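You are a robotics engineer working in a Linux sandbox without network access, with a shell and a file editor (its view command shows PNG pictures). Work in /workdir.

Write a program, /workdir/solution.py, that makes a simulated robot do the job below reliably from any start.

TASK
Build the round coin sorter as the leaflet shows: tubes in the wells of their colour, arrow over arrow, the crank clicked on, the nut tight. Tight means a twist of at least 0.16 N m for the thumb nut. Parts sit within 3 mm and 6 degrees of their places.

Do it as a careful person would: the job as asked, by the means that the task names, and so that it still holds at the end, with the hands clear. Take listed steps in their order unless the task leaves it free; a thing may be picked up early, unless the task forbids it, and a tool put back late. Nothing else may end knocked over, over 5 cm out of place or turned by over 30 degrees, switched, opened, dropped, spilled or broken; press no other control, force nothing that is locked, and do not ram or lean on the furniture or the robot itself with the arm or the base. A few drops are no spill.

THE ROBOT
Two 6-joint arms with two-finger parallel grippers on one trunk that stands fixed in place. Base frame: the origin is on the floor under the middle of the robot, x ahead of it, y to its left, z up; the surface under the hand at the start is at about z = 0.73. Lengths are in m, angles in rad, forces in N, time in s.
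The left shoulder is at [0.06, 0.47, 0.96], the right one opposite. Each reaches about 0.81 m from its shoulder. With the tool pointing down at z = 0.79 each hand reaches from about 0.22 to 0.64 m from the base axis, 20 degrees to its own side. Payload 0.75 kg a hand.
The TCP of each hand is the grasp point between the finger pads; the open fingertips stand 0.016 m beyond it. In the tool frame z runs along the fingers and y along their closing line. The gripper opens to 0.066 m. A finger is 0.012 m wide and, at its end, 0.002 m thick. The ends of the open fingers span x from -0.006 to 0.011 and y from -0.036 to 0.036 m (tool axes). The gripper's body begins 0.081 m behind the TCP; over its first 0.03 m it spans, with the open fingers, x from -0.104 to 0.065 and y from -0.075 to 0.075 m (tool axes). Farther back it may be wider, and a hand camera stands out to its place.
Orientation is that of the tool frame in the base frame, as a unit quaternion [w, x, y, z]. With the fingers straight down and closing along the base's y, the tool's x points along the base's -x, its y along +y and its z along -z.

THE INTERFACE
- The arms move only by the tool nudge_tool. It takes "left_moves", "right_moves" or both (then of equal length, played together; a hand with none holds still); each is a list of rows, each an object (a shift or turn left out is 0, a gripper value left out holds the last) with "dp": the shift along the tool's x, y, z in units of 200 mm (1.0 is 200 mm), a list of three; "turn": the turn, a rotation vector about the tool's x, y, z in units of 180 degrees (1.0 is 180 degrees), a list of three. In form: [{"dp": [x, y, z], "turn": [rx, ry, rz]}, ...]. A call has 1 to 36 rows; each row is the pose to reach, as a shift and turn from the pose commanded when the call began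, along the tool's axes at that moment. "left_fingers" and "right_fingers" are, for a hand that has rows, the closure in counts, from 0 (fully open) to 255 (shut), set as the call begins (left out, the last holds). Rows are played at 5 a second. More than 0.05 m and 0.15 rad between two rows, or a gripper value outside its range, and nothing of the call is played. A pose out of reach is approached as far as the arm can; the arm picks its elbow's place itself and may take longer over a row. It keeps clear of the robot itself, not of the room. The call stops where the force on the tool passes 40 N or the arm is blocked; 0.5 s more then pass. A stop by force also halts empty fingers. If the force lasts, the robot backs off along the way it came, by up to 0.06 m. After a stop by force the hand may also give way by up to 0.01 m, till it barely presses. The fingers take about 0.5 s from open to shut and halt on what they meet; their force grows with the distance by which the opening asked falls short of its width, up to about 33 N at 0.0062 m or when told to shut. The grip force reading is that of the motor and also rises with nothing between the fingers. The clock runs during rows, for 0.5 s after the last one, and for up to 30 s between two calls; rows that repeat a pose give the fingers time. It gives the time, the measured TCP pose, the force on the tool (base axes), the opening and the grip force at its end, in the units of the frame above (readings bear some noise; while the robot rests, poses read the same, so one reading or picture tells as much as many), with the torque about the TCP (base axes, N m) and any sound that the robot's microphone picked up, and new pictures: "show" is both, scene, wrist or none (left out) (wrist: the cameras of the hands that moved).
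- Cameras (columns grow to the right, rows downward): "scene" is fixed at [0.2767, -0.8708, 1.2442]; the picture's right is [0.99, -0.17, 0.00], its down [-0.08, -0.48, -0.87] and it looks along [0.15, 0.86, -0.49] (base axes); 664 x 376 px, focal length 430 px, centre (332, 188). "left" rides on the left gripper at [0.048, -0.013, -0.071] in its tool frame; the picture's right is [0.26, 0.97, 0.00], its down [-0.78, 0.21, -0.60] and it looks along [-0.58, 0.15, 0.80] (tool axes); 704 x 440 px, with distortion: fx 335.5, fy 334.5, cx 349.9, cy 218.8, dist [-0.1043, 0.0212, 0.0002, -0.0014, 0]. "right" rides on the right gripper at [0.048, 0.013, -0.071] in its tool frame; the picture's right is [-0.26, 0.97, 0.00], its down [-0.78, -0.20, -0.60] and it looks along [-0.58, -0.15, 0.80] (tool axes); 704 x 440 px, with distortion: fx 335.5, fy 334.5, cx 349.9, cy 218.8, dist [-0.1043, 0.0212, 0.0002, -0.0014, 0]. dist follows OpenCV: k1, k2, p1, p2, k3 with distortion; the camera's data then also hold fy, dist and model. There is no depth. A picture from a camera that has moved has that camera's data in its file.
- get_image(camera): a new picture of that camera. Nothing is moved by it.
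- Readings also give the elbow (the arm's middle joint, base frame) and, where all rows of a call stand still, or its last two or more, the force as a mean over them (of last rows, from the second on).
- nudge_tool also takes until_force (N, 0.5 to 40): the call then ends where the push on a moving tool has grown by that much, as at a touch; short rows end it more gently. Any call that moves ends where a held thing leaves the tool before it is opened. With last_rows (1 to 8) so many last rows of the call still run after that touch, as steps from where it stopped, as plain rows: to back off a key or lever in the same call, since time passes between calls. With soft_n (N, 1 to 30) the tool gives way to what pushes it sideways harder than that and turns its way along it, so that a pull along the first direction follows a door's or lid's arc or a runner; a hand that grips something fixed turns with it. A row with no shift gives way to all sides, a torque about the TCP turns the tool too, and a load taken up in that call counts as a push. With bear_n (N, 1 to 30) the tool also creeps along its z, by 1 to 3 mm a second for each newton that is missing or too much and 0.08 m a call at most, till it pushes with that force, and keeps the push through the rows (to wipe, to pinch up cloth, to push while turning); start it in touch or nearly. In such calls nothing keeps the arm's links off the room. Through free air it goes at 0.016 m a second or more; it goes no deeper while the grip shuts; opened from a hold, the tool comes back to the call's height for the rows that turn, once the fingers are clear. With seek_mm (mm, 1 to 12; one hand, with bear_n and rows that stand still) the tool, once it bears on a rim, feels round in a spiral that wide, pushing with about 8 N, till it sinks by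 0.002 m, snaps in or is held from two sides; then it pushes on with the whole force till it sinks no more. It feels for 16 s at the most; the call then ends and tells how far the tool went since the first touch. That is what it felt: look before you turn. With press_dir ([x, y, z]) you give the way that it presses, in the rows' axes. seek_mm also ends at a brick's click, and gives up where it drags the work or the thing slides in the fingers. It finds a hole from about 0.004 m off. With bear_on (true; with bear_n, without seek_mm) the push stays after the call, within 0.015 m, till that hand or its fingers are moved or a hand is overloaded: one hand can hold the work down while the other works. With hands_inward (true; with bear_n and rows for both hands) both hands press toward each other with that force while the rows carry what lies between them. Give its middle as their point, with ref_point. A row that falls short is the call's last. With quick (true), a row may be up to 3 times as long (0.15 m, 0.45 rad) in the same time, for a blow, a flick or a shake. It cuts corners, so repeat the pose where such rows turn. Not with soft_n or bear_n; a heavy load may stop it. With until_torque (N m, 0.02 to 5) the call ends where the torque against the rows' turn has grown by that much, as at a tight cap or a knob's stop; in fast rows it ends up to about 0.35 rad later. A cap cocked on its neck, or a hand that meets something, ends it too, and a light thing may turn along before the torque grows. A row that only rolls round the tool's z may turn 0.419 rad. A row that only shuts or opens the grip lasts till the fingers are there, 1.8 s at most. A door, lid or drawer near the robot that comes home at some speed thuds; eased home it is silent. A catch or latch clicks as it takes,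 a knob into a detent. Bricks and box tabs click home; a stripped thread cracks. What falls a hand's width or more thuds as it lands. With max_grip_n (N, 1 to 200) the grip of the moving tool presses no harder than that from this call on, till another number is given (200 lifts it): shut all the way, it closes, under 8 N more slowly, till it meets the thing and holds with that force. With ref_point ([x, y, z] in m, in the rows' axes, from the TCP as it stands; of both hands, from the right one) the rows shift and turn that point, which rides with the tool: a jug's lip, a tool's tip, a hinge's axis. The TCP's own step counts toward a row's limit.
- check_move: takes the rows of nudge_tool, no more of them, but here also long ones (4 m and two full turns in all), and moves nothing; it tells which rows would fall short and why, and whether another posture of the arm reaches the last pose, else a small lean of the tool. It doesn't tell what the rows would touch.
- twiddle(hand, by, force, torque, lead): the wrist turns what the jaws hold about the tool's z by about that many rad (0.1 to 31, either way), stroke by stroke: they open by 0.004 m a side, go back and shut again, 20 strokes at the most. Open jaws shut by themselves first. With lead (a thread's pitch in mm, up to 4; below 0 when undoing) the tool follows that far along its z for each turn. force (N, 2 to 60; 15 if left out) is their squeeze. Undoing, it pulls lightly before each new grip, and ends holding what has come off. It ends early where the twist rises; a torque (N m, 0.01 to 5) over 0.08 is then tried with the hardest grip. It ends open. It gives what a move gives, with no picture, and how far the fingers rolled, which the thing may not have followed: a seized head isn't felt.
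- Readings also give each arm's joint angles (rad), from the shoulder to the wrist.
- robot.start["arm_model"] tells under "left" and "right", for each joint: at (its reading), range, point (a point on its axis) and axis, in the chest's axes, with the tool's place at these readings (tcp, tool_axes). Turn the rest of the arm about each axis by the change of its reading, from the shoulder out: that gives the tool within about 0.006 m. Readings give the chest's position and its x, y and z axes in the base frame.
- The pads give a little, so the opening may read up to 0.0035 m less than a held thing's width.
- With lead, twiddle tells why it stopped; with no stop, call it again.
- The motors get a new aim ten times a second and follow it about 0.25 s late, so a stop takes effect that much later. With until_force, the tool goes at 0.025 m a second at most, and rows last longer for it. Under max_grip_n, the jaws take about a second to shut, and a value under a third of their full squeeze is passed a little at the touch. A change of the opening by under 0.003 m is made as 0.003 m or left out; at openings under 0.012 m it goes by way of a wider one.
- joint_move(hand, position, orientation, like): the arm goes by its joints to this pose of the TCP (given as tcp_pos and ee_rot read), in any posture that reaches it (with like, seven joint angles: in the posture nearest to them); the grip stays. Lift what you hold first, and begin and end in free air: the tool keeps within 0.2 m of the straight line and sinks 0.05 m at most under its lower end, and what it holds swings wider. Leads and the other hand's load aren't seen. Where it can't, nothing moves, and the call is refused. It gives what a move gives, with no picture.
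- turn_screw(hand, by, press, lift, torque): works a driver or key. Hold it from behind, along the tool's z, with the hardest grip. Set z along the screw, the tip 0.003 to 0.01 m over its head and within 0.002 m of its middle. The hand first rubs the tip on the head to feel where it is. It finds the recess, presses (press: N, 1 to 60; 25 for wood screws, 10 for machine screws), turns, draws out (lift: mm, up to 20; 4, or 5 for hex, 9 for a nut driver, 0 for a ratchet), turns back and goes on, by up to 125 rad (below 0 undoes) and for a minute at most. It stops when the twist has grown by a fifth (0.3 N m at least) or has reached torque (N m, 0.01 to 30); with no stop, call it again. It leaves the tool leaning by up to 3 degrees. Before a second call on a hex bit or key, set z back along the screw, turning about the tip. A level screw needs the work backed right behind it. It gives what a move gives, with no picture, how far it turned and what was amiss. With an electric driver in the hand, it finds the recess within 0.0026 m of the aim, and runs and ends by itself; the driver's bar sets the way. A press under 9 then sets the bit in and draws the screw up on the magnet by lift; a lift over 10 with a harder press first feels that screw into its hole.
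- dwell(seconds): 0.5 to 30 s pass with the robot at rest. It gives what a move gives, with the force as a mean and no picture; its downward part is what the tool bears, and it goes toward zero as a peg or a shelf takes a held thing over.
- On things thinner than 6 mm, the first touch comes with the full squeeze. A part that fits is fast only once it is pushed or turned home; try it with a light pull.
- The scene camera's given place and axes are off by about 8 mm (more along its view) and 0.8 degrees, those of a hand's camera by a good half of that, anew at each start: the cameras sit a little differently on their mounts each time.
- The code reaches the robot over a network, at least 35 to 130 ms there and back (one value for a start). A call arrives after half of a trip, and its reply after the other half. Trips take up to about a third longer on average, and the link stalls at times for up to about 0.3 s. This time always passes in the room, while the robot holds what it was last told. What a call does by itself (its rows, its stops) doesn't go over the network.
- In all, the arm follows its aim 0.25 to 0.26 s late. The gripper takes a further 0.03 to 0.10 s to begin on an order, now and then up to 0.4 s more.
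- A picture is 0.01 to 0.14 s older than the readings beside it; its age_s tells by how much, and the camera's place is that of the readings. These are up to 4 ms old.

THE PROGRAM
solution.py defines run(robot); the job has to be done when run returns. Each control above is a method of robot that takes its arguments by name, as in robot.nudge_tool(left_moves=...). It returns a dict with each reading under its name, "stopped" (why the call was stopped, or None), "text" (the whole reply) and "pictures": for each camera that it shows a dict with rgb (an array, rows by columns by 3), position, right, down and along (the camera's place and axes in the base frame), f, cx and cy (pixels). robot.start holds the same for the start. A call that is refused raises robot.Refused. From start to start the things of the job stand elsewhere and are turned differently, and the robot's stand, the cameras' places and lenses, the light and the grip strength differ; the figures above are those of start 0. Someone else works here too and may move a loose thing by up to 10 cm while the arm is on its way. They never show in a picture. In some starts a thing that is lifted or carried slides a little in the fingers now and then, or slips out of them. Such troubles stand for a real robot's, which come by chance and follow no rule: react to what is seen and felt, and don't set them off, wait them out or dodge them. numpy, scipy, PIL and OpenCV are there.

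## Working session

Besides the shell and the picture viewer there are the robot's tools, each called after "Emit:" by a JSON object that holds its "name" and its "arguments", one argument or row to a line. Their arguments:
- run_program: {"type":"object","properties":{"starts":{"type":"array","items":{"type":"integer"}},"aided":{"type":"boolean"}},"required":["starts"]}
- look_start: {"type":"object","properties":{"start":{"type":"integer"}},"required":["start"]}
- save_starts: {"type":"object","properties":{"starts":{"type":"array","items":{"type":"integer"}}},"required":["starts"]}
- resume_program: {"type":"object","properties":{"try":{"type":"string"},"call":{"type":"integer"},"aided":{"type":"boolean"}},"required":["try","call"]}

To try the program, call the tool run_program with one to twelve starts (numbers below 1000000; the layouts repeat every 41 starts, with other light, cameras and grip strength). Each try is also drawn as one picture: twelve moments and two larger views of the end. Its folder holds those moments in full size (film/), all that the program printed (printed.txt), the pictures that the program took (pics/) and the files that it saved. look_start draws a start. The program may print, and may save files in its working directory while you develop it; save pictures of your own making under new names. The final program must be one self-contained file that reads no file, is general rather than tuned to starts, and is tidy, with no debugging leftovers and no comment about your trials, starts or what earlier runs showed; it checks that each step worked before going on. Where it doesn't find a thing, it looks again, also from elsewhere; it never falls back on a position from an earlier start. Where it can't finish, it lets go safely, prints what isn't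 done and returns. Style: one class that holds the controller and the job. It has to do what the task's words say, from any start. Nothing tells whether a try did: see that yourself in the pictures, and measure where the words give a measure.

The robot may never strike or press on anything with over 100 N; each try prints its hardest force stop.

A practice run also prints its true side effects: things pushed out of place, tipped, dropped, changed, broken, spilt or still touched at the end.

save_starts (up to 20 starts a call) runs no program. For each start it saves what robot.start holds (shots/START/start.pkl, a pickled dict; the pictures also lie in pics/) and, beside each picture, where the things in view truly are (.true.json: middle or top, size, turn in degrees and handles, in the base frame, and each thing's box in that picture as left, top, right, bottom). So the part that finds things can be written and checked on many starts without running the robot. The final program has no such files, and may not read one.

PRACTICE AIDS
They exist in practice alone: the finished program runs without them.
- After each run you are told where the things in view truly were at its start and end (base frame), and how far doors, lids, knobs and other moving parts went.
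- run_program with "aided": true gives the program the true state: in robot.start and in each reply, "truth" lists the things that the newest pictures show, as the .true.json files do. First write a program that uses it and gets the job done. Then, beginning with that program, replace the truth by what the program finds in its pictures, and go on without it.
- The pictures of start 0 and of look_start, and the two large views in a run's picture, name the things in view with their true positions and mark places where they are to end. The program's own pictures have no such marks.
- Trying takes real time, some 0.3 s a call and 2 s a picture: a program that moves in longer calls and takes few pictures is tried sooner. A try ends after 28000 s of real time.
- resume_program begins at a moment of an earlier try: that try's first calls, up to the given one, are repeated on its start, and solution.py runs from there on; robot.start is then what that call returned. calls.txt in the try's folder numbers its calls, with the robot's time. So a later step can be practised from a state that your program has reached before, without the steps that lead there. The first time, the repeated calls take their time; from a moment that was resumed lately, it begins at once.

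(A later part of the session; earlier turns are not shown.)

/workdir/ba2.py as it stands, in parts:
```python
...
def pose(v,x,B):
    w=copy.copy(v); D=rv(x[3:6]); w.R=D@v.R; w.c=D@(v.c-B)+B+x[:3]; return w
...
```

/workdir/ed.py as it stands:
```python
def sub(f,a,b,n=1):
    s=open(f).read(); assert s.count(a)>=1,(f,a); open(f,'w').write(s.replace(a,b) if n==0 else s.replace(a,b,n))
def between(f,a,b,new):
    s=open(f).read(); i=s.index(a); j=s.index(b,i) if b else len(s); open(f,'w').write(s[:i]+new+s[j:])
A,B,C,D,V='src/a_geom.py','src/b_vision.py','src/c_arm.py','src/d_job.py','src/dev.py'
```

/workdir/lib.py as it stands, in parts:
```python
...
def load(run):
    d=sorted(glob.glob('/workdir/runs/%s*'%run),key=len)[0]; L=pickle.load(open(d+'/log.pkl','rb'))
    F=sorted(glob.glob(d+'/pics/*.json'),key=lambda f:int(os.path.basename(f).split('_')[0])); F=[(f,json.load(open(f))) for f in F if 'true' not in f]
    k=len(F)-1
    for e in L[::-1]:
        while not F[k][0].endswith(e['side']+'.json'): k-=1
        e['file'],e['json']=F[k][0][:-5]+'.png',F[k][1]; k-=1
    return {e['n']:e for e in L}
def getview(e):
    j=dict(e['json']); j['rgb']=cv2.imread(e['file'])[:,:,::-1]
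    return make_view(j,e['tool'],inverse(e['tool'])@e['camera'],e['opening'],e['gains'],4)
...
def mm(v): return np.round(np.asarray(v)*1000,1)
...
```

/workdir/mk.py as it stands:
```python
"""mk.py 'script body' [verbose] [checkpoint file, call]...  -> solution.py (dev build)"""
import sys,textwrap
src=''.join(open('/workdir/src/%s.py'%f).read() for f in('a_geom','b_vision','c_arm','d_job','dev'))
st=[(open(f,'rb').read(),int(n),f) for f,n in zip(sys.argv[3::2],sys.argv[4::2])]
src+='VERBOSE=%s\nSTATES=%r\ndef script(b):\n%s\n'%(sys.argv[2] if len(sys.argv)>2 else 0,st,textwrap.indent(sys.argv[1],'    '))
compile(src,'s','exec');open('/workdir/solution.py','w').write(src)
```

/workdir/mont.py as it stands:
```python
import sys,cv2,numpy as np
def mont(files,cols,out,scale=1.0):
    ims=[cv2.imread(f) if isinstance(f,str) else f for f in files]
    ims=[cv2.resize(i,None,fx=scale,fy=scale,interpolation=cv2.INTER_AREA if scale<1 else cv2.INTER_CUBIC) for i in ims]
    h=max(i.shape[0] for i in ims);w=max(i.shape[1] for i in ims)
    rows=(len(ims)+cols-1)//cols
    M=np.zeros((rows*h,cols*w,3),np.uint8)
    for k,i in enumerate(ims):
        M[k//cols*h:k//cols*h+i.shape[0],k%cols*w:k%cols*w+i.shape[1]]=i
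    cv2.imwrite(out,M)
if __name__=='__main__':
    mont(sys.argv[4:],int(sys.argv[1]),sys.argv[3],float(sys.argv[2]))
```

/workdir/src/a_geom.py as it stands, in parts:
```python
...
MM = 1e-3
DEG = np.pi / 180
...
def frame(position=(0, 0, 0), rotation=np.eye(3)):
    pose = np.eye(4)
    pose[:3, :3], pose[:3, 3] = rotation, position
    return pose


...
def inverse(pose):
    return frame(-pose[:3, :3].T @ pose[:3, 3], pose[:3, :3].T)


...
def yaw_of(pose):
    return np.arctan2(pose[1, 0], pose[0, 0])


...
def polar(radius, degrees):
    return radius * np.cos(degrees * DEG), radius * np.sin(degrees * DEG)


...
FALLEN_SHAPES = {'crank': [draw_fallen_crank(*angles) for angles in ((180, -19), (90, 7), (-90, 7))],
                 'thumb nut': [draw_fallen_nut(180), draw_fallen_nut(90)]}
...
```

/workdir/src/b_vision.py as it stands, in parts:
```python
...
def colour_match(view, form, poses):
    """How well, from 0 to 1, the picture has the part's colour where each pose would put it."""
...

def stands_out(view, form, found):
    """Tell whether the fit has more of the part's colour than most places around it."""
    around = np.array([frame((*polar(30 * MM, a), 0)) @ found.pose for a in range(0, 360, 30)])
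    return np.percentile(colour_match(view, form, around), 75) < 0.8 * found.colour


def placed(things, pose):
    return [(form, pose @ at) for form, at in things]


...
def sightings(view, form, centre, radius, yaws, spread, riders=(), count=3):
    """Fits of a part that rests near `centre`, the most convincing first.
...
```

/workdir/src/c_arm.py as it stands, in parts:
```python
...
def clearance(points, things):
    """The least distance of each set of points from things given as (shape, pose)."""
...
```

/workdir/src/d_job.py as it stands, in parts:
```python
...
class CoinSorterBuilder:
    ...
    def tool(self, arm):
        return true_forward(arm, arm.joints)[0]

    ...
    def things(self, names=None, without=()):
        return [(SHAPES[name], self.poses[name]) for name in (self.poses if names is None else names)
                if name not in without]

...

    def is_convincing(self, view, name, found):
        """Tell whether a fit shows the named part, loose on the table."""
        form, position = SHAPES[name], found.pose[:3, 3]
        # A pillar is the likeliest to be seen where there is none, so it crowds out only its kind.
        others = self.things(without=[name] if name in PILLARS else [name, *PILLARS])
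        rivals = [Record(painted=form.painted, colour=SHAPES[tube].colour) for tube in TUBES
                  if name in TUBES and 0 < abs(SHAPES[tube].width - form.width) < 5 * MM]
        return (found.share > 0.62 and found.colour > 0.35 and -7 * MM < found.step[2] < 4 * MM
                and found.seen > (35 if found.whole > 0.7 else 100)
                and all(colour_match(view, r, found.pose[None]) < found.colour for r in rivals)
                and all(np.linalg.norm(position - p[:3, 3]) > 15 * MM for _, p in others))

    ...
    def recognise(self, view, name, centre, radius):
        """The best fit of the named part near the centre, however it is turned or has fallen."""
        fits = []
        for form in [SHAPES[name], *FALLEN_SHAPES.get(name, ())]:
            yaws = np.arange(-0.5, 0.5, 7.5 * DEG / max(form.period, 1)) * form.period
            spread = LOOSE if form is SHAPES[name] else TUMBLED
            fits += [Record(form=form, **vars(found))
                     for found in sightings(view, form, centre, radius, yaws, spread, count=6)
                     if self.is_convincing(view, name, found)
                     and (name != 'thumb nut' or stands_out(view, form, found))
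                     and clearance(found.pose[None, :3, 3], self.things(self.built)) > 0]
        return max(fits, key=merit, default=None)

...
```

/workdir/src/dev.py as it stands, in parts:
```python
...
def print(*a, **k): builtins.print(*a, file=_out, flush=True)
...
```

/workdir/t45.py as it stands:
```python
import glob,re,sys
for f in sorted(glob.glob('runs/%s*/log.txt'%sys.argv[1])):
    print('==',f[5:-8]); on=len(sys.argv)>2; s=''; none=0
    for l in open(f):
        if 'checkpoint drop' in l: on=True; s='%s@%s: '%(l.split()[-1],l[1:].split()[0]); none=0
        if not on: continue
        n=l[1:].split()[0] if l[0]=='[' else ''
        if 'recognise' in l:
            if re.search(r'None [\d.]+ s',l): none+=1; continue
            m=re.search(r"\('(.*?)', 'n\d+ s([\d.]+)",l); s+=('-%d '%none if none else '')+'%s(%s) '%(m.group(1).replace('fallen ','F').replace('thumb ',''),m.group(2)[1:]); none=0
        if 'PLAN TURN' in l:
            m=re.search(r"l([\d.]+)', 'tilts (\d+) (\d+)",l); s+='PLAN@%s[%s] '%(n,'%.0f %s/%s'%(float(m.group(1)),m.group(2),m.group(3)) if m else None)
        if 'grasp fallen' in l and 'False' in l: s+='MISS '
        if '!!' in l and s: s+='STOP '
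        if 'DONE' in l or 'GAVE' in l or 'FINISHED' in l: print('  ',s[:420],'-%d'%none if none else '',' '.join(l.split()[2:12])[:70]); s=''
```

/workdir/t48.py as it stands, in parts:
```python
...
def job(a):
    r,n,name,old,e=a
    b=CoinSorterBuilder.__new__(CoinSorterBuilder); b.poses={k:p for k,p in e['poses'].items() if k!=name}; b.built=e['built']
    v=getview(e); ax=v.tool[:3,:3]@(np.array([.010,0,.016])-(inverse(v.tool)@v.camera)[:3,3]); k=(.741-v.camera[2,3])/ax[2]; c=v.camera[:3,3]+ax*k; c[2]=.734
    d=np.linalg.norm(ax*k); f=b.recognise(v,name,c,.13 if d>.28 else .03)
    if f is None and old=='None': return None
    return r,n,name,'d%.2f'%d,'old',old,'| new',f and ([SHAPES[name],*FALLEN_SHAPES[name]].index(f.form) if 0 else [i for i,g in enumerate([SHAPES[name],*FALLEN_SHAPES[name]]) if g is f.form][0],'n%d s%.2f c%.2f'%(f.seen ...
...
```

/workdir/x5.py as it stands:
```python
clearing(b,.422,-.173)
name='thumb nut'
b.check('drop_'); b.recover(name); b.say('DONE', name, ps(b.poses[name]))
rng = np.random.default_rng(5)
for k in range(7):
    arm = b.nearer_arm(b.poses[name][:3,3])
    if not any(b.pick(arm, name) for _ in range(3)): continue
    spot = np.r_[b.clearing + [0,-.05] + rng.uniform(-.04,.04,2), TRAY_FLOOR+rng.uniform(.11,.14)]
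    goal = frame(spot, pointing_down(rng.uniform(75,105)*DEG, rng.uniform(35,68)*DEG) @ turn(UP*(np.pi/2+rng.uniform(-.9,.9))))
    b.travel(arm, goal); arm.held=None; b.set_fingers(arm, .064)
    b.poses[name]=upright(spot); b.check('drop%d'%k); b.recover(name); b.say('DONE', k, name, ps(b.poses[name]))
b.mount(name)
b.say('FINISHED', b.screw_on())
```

```bash
cd /workdir && grep -v "None" runs/052_start98/log.txt | grep "recog\|PLAN\|OWN\|lower" | cut -c1-190; python3 - <<'E'
from lib import *
L=load('052_start98'); ns=sorted(L); print(ns[:40])
ims=[]
for n in ns[3:9]+[k for k in ns if k>676][:6]:
    im=cv2.imread(L[n]['file']); cv2.putText(im,str(n),(10,30),0,1,(0,255,255),2); ims.append(cv2.resize(im,None,fx=.66,fy=.66,interpolation=cv2.INTER_AREA))
cv2.imwrite('v/m.png',np.vstack([np.hstack(ims[i:i+3]) for i in range(0,12,3)]))
E
```

```text
[547 936]   recognise thumb nut ('fallen 180', 'n132 s0.76 d[ 2.  -0.7 -2.1] r[-0.1 -0.2  0. ]', '[ 546.2 -277.5  746.4] y-167.5 l179.8', array([ 12.5,  -0.1, 179.9])) 2.7 s
[549 941]   recognise thumb nut ('fallen 180', 'n131 s0.85 d[ 0.9  0.1 -2.3] r[-0.7 -0.1 -0. ]', '[ 545.6 -277.4  746.2] y-167.5 l179.3', array([  12.5,   -0.7, -179.9])) 0.5 s
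[549 941]   PLAN TURN fallen 180 [ 545.6 -277.4  746.2] y-167.5 l179.3 -> ('[ 422.  -233.   749.3] y169.7 l96.0', 'tilts 36 48') 2.1 s
[- -]   OWN LOOK ('n128 s0.82 d[-0.2  0.6  0.2] r[ 0.2 -0.8  0. ]', array([0. , 0.6, 0.2]))
[558 961]    lower (0.015,) [2.2 1.3 1.2] [ 0.1 -0.2  0.5] off [  0.1   2.2 -10.4  17.5   4.1 -16. ] [-1.7, 0.4, 5.7] 0.0391
[575 988]    lower (0.006,) [ 3.  -0.6  0.2] [ 0.2 -0.3 -0.1] off [ 1.9  0.9 -6.3  2.8 -4.  -5.2] [-8.0, -2.6, 11.1] 0.0269
[596 1038]   recognise thumb nut ('fallen 90', 'n128 s0.66 d[-4.2  3.  -0.8] r[-0.3  0.1 -0.1]', '[ 633.8 -496.   747.1] y-112.6 l90.3', array([67.4,  0. , 90.3])) 3.3 s
[610 1077]   recognise thumb nut ('fallen 90', 'n126 s0.63 d[ 1.3 -1.  -1.1] r[-0.1  0.  -4.2]', '[ 647.3 -529.   746.7] y-101.7 l89.9', array([-101.7,   -0. ,   89.9])) 2.7 s
[638 1162]   recognise thumb nut ('fallen 90', 'n109 s0.80 d[-0.4  3.1 -3.4] r[ 0.6 -0.  -0.1]', '[ 426.6 -215.9  744.4] y89.9 l90.6', array([-90.1,  -0. ,  90.6])) 2.1 s
[640 1171]   recognise thumb nut ('fallen 90', 'n115 s0.75 d[ 0.5 -0.9 -3.1] r[-0.5 -0.   0.2]', '[ 427.1 -236.3  744.8] y-89.8 l90.5', array([90.2,  0. , 90.5])) 0.5 s
[640 1171]   PLAN TURN fallen 90 [ 427.1 -236.3  744.8] y-89.8 l90.5 -> ('[ 422.  -233.   735.1] y90.0 l8.0', 'tilts 42 40') 0.3 s
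[- -]   OWN LOOK ('n99 s0.96 d[0.9 7.8 2.1] r[-0.3 -0.   0.5]', array([-0.6,  0.2,  2.1]))
[645 1181]    lower (0.015,) [-0.8 -1.8 -3.5] [0.  0.1 0.2] off [-1.7 -8.1 -6.2  0.5 -2.5  3.2] [-8.1, -9.3, 5.2] 0.0388
[657 1202]    lower (0.006,) [3.  1.6 1. ] [ 0.8 -0.4 -0.2] off [ -0.2   9.5 -12.9  -4.8  -9.6  -1.4] [-14.6, -3.9, 16.6] 0.0269
[662 1214]   recognise thumb nut ('thumb nut', 'n87 s0.83 d[-1.4  0.5  0.6] r[ 0.  -0.   2.7]', '[ 425.6 -230.5  734.6] y15.2 l0.0', array([15.2,  0. , -0. ])) 2.1 s
[664 1218]   recognise thumb nut ('thumb nut', 'n86 s0.88 d[ 2.9 -3.2  0.3] r[  0.   -0.  -14.1]', '[ 425.5 -230.7  734.3] y-13.4 l0.0', array([-13.4,   0. ,  -0. ])) 0.5 s
[671 1228]    lower (0.015,) [-0.8  0.9  0.2] [-0.4  0.6  0.4] off [  0.5  -4.3  -4.1 -10.6  -4.7  14.2] [-2.7, -0.4, 4.7] 0.0394
[682 1251]   recognise thumb nut ('fallen 90', 'n123 s0.69 d[-0.1 -0.7 -0.9] r[ 0.1 -0.2  2.5]', '[292.9 -49.7 746.9] y17.5 l90.2', array([-162.5,    0. ,   90.2])) 2.1 s
[698 1297]   recognise thumb nut ('fallen 90', 'n125 s0.71 d[-1.3  0.6  0.5] r[ 0.1 -0.1 -0.3]', '[ 633.7 -495.4  748.4] y67.2 l89.8', array([67.2,  0. , 89.8])) 3.6 s
[750 1446]   recognise thumb nut ('fallen 90', 'n124 s0.64 d[0.3 0.2 0.2] r[-0.   0.3  2. ]', '[ 236.3 -238.8  748.1] y-178.0 l90.3', array([ 2. , -0. , 90.3])) 2.9 s
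[547, 549, 552, 580, 582, 584, 586, 588, 590, 592, 594, 596, 598, 600, 602, 604, 607, 610, 612, 615, 617, 619, 621, 623, 625, 627, 629, 631, 633, 635, 638, 640, 642, 662, 664, 666, 678, 680, 682, 684]
```

View /workdir/v/m.png

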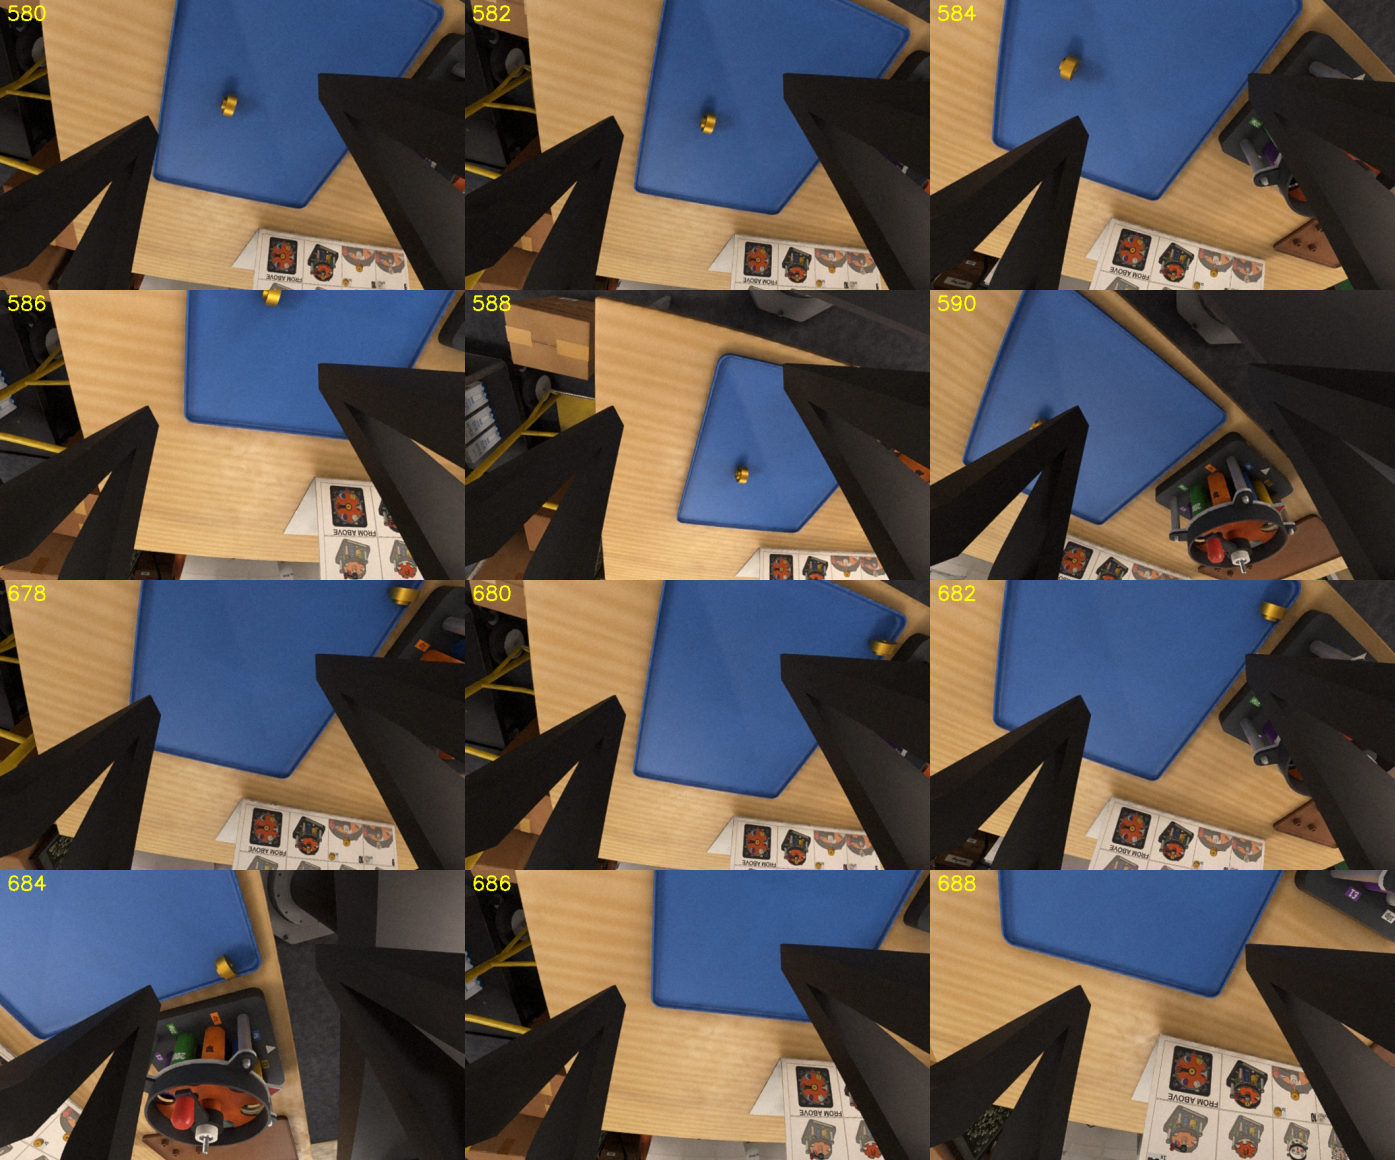

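```bash
cd /workdir && cat > t50.py <<'E'
from lib import *
for r,ns in eval(sys.argv[1]):
    L=load(r)
    for n in ns:
        v=getview(L[n]); F=FALLEN_SHAPES['thumb nut'][1]
        ax=v.tool[:3,:3]@(np.array([.010,0,.016])-(inverse(v.tool)@v.camera)[:3,3]); k=(.741-v.camera[2,3])/ax[2]; c=v.camera[:3,3]+ax*k; c[2]=.734
        R=sightings(v,F,c,.13 if np.linalg.norm(ax*k)>.275 else .027,np.arange(-180,180,7.5)*DEG,np.r_[.005,.005,.0015,.02,.02,.2],count=6)
        print(r,n,[('%s s%.2f c%.2f y%.0f dz%.0f %s'%(mm(f.pose[:2,3]).round(),f.share,f.colour,yaw_of(f.pose@inverse(F.rest))/DEG,f.step[2]/MM,stands_out(v,F,f))) for f in R[:2]])
E
python3 t50.py "[('052_start98',(580,582,584,588,596,598,610,612,678,680,682,684,750,752))]"
```

```text
052_start98 580 ['[ 426. -235.] s0.54 c0.79 y92 dz-0 True', '[ 415. -225.] s0.27 c0.66 y-17 dz0 True']
052_start98 582 ['[ 427. -235.] s0.51 c0.70 y90 dz-2 True', '[ 329. -313.] s0.56 c0.42 y-90 dz-1 False']
052_start98 584 ['[434.  -6.] s0.48 c0.39 y-36 dz-0 False', '[ 426. -237.] s0.35 c0.75 y81 dz-2 True']
052_start98 588 ['[ 416. -227.] s0.34 c0.57 y15 dz0 True', '[ 222. -211.] s0.37 c0.49 y-11 dz0 True']
052_start98 596 ['[ 630. -495.] s0.71 c0.52 y67 dz-1 True', '[ 638. -498.] s0.66 c0.52 y68 dz1 True']
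052_start98 598 ['[ 637. -510.] s0.44 c0.69 y89 dz-1 False', '[ 637. -506.] s0.39 c0.71 y88 dz-0 False']
052_start98 610 ['[ 547. -523.] s0.64 c0.45 y83 dz-0 False', '[ 654. -530.] s0.61 c0.40 y-102 dz1 True']
052_start98 612 ['[ 630. -555.] s0.44 c0.60 y91 dz1 False', '[ 632. -544.] s0.38 c0.68 y89 dz0 False']
052_start98 678 ['[ 446. -307.] s0.32 c0.32 y-93 dz-0 False', '[ 385. -310.] s0.31 c0.41 y-93 dz-0 False']
052_start98 680 ['[ 307. -313.] s0.57 c0.45 y-88 dz0 False', '[ 454. -308.] s0.49 c0.22 y-98 dz0 False']
052_start98 682 ['[293. -50.] s0.69 c0.68 y-163 dz-1 True', '[289. -60.] s0.43 c0.75 y122 dz-2 True']
052_start98 684 ['[296. -51.] s0.34 c0.78 y-176 dz-1 True', '[282. -51.] s0.28 c0.80 y-5 dz0 True']
052_start98 750 ['[ 384. -448.] s0.59 c0.54 y-91 dz0 False', '[ 412. -448.] s0.59 c0.51 y-90 dz1 False']
052_start98 752 ['[ 222. -256.] s0.43 c0.48 y-1 dz-0 False', '[ 223. -210.] s0.41 c0.50 y-18 dz-0 False']
```

```bash
cd /workdir && cat > e1.py <<'E'
from ed import *
between(B,"def stands_out(","def placed(",'''def contrast(view, form, found):
    """How much more of the part's colour a fit has than most places around it."""
    around = np.array([frame((*polar(30 * MM, a), 0)) @ found.pose for a in range(0, 360, 30)])
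    return found.colour - np.percentile(colour_match(view, form, around), 75)


''')
sub(D,"def is_convincing(self, view, name, found):","def is_convincing(self, view, name, found, least_share=0.62):")
sub(D,"        return (found.share > 0.62 and found.colour > 0.35 and -7 * MM < found.step[2] < 4 * MM\n",
"        return (found.share > least_share and found.colour > 0.35 and -7 * MM < found.step[2] < 4 * MM\n")
between(D,"            fits += [Record(form=form, **vars(found))","        return max(fits, key=merit, default=None)",'''            for found in sightings(view, form, centre, radius, yaws, spread, count=6):
                # A nut on its side shows few edges, and wood has nearly its colour.
                least = 0.95 - contrast(view, form, found) if name == 'thumb nut' else 0.62
                if (self.is_convincing(view, name, found, least)
                        and clearance(found.pose[None, :3, 3], self.things(self.built)) > 0):
                    fits.append(Record(form=form, **vars(found)))
''')
E
python3 e1.py; sed -i "s/\.13 if d>\.28 else \.03/.13 if d>.275 else .027/" t48.py; time OMP_NUM_THREADS=1 OPENBLAS_NUM_THREADS=1 python3 t48.py 052 "thumb nut" 2 | cut -c13-
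```

```text
547 thumb nut d0.28 old ('fallen 180', 'n132 s0.76 | new (1, 'n132 s0.75 c0.97', '[ 546. -278.  746.]', 12)
549 thumb nut d0.24 old ('fallen 180', 'n131 s0.85 | new (1, 'n131 s0.86 c0.98', '[ 546. -277.  746.]', -15)
580 thumb nut d0.28 old None | new (2, 'n125 s0.54 c0.79', '[ 426. -235.  748.]', 92)
582 thumb nut d0.28 old None | new (2, 'n124 s0.51 c0.70', '[ 427. -235.  746.]', 90)
584 thumb nut d0.28 old None | new (2, 'n120 s0.35 c0.75', '[ 426. -237.  746.]', 81)
596 thumb nut d0.28 old ('fallen 90', 'n128 s0.66 | new (2, 'n128 s0.71 c0.52', '[ 630. -495.  746.]', 67)
610 thumb nut d0.28 old ('fallen 90', 'n126 s0.63 | new None
638 thumb nut d0.27 old ('fallen 90', 'n109 s0.80 | new (2, 'n109 s0.82 c0.86', '[ 427. -216.  744.]', -90)
640 thumb nut d0.25 old ('fallen 90', 'n115 s0.75 | new (2, 'n115 s0.74 c0.84', '[ 427. -236.  745.]', 90)
662 thumb nut d0.28 old ('thumb nut', 'n87 s0.83 | new (0, 'n86 s0.86 c0.99', '[ 426. -230.  735.]', 4)
664 thumb nut d0.25 old ('thumb nut', 'n86 s0.88 | new (0, 'n87 s0.89 c0.99', '[ 425. -231.  735.]', -7)
682 thumb nut d0.28 old ('fallen 90', 'n123 s0.69 | new (2, 'n123 s0.69 c0.68', '[293. -50. 747.]', -163)
698 thumb nut d0.28 old ('fallen 90', 'n125 s0.71 | new (2, 'n123 s0.70 c0.50', '[ 634. -496.  748.]', 67)
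738 thumb nut d0.28 old None | new (2, 'n106 s0.60 c0.37', '[ 512. -307.  748.]', -88)
742 thumb nut d0.28 old None | new (2, 'n124 s0.66 c0.69', '[292. -49. 746.]', -161)
748 thumb nut d0.28 old None | new (2, 'n122 s0.58 c0.67', '[295. -51. 747.]', -168)
750 thumb nut d0.28 old ('fallen 90', 'n124 s0.64 | new None
774 thumb nut d0.28 old None | new (2, 'n127 s0.61 c0.52', '[ 657. -593.  748.]', 101)
real	1m59.284s
user	3m51.123s
sys	0m3.889s
```

```bash
cd /workdir && sed -i 's/default_rng(5)/default_rng(6)/; s/range(7)/range(6)/' x5.py && python3 mk.py "$(cat x5.py)" 1 runs/045_start98/ck_thumb_nut.pkl 543
```

```text
(no output)
```

Emit:
{"name": "resume_program", "arguments": {
  "try": "045_start98",
  "call": 543
}}

```text
start 98: the program ran to its end; ended at 1789 s after 412 calls; force stops 0; side effects: none; picture: runs/053_start98/film.png
truly, at the start (base frame, m): round coin sorter base middle [0.457, 0.122, 0.741], turned -87.0 degrees; five pence tube middle [0.4, 0.478, 0.771], turned -90.0 degrees; one penny tube middle [0.32, 0.544, 0.771], turned -90.0 degrees; twenty pence tube middle [0.4, 0.346, 0.771], turned -90.0 degrees; one pound tube middle [0.32, 0.412, 0.771], turned -90.0 degrees; ten pence tube middle [0.4, 0.544, 0.771], turned -90.0 degrees; two pence tube middle [0.32, 0.478, 0.771], turned -90.0 degrees; fifty pence tube middle [0.32, 0.346, 0.771], turned -90.0 degrees; two pound tube middle [0.4, 0.412, 0.771], turned -90.0 degrees; pillar middle [0.505, 0.4, 0.78], turned -90.0 degrees; pillar middle [0.57, 0.4, 0.78], turned -90.0 degrees; pillar middle [0.505, 0.34, 0.78], turned -90.0 degrees; pillar middle [0.57, 0.34, 0.78], turned -90.0 degrees; gauge plate middle [0.507, -0.117, 0.766], turned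 -88.0 degrees; hopper ring middle [0.336, -0.224, 0.746], turned -88.0 degrees; coin wheel middle [0.54, 0.507, 0.747], turned -90.0 degrees
truly, at the end (base frame, m): round coin sorter base middle [0.349, 0.081, 0.741], turned -90.0 degrees; five pence tube middle [0.303, 0.062, 0.773], turned -92.0 degrees; one penny tube middle [0.331, 0.033, 0.773], turned -92.0 degrees; twenty pence tube middle [0.371, 0.034, 0.773], turned -91.0 degrees; one pound tube middle [0.399, 0.062, 0.773], turned -91.0 degrees; ten pence tube middle [0.399, 0.101, 0.773], turned -103.0 degrees; two pence tube middle [0.371, 0.13, 0.773], turned -93.0 degrees; fifty pence tube middle [0.331, 0.13, 0.773], turned -92.0 degrees; two pound tube middle [0.303, 0.102, 0.773], turned -91.0 degrees; pillar middle [0.414, 0.019, 0.784], turned -76.0 degrees; pillar middle [0.288, 0.019, 0.784], turned -102.0 degrees; pillar middle [0.414, 0.143, 0.784], turned -93.0 degrees; pillar middle [0.29, 0.144, 0.784], turned -77.0 degrees; gauge plate middle [0.343, 0.081, 0.848], turned -90.0 degrees; hopper ring middle [0.351, 0.081, 0.832], turned -90.0 degrees; coin wheel middle [0.351, 0.08, 0.833], turned -90.0 degrees
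real 841 s built 19
```

```bash
cd /workdir && python3 t45.py 053
```

```text
== 053_start98
   drop_@545: F180(.77) F180(.86) PLAN@549[96 36/48] F90(.50) F90(.72) PLAN@574[12 38/40] nut(.83) nut(.87)   DONE thumb nut [ 426.4 -231.8 734.3] y14.3 l0.0
   drop0@611: F180(.86) F180(.81) PLAN@615[96 36/48] F90(.53) F90(.80) PLAN@640[12 38/40] nut(.86) nut(.88)   DONE 0 thumb nut [ 426.1 -232.5 734.8] y-10.7 l0.0
   drop1@674: -3 F180(.84) F180(.85) PLAN@684[96 36/48] F90(.41) F180(.42) PLAN@708[96 36/48] MISS F90(.37) F90(.74) PLAN@722[8 42/40] nut(.85) nut(.87)   DONE 1 thumb nut [ 425.9 -228.7 734.1] y13.4 l0.0
   drop2@761: -1 nut(.93) nut(.92)   DONE 2 thumb nut [305.4 -53.9 734.7] y0.4 l0.0
   drop3@786: -1 F180(.69) nut(.87)   DONE 3 thumb nut [ 341.8 -239. 734.5] y29.3 l0.0
   drop4@803: F180(.86) F180(.86) PLAN@807[96 36/48] F90(.53) F90(.71) PLAN@843[12 39/40] nut(.84) nut(.86)   DONE 4 thumb nut [ 426.7 -231.2 734.3] y11.7 l0.0
   drop5@878: nut(.97) nut(.91)   DONE 5 thumb nut [ 406.2 -131.5 734.6] y-23.7 l0.0
     FINISHED True
```

```bash
cd /workdir && rm -rf src_053 && cp -r src src_053 && cat src/a_geom.py src/b_vision.py src/c_arm.py src/d_job.py > final.py && wc final.py && (python3 -m pyflakes final.py 2>&1 | head); for f in src/[abcd]_*.py; do awk -v f=$f 'length>100{print f":"NR":"length": "$0}' $f; done; python3 - <<'E'
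import ast,re,collections
s=open('/workdir/final.py').read(); t=ast.parse(s)
names=[n.name for n in ast.walk(t) if isinstance(n,(ast.FunctionDef,ast.ClassDef))]+[x.id for n in t.body if isinstance(n,ast.Assign) for tg in n.targets for x in ast.walk(tg) if isinstance(x,ast.Name)]
print([n for n in names if len(re.findall(r'\b%s\b'%n,s))<2])
for f in ast.walk(t):
    if isinstance(f,ast.FunctionDef):
        st={x.id for x in ast.walk(f) if isinstance(x,ast.Name) and isinstance(x.ctx,ast.Store)}|{a.arg for a in f.args.args}; ld={x.id for x in ast.walk(f) if isinstance(x,ast.Name) and isinstance(x.ctx,ast.Load)}
        if st-ld-{'_','self'}: print(f.name,st-ld-{'_'})
E
```

```text
 1574 10189 80434 final.py
python3.13: No module named pyflakes
src/a_geom.py:172:103:     return shape([arc(0, 0, 14, 7), arc(0, 0, 78, 7), arc(0, 0, 92, 2.5)] + held * [arc(0, 0, 2.3, 4)],
src/a_geom.py:226:101:     solids = [cylinder(0, 0, 18, 0, 16, [(0, 0, 7.6)], True), cylinder(0, -60, 10, 18, 37, (), True)]
src/a_geom.py:279:101: FALLEN_SHAPES = {'crank': [draw_fallen_crank(*angles) for angles in ((180, -19), (90, 7), (-90, 7))],
src/c_arm.py:36:101:                   calibration=np.zeros(19), calibrated=False, gains=np.ones(3), held=None, grip=None)
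src/c_arm.py:80:101:     """The pose, tilted about the pivot (else the TCP) as far as it takes for the arm to reach it."""
src/c_arm.py:99:103:     friction = np.array([2.7, 7, 2.5, 1.5, 2.5, 2.5]) * 1e-3 + np.abs(weight) * [0, 0.55, 0.2, 0, 0, 0]
src/c_arm.py:138:102:                 radial = np.maximum(radial, radius - np.linalg.norm(local[..., :2] - centre, axis=-1))
src/d_job.py:92:103:             options[arm.side + '_fingers'] = round(float(np.clip(1 - opening / WIDE_OPEN, 0, 1)) * 255)
src/d_job.py:182:105:                 going = self.play(arm, [arm.command + 0.8 * wrist_step(arm, point, miss[[0, 1, 5]])] * 2)
src/d_job.py:205:102:             going = self.play(arm, [*np.linspace(arm.command, command, int(depth / (4 * MM)) + 2)[1:],
src/d_job.py:237:101:         return min(self.arms, key=lambda arm: (bool(arm.held), np.linalg.norm(point - arm.shoulder)))
src/d_job.py:242:101:         return [(SHAPES[name], self.poses[name]) for name in (self.poses if names is None else names)
src/d_job.py:275:102:         return (found.share > least_share and found.colour > 0.35 and -7 * MM < found.step[2] < 4 * MM
src/d_job.py:345:101:             for found in sightings(view, SHAPES['base'], centre + UP * height, radius, yaws, spread):
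src/d_job.py:508:108:             for spot in (self.clearing + [0, np.sign(self.clearing[1]) * 0.06], self.clearing, pose[:2, 3]):
src/d_job.py:525:103:                          yaw_of(floor) + np.arange(-12, 13, 4) * DEG, np.r_[[5 * MM] * 3, TUMBLED[3:]])
src/d_job.py:560:103:         """Bring the sorter's pose up to date, most exactly at the pivot; tells whether it is there."""
src/d_job.py:564:105:             found = fit(view, self.things(self.built, covered), spread, [*others, *self.things(covered)],
src/d_job.py:583:101:                     self.shift_sorter(upright(found.pose[:3, 3], yaw_of(found.pose)) @ inverse(base))
src/d_job.py:621:102:         """Slide what the arm grips over the table, making up for the lag that its friction brings."""
src/d_job.py:686:101:         """Steer the held part down into this pose from just above; returns the height that lacks."""
src/d_job.py:754:101:         """Wind the wrist back and take the nut, plumb over the spindle; tells whether it is held."""
src/d_job.py:758:101:         plumb = within_reach(arm, frame(spot, pointing_down(np.arctan2(-tool[0, 1], tool[1, 1]), 0)))
src/d_job.py:786:101:         """Tell by looking whether the part sits in its place; None if it isn't seen there at all."""
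src/d_job.py:857:106:         big = [pose[:2, 3] for name, pose in self.poses.items() if name in ('gauge plate', 'hopper ring')]
src/d_job.py:875:102:             self.travel(arm, raised(self.poses[name], SHAPES[name].entry + HOVER) @ inverse(arm.grip))
['__init__']
```

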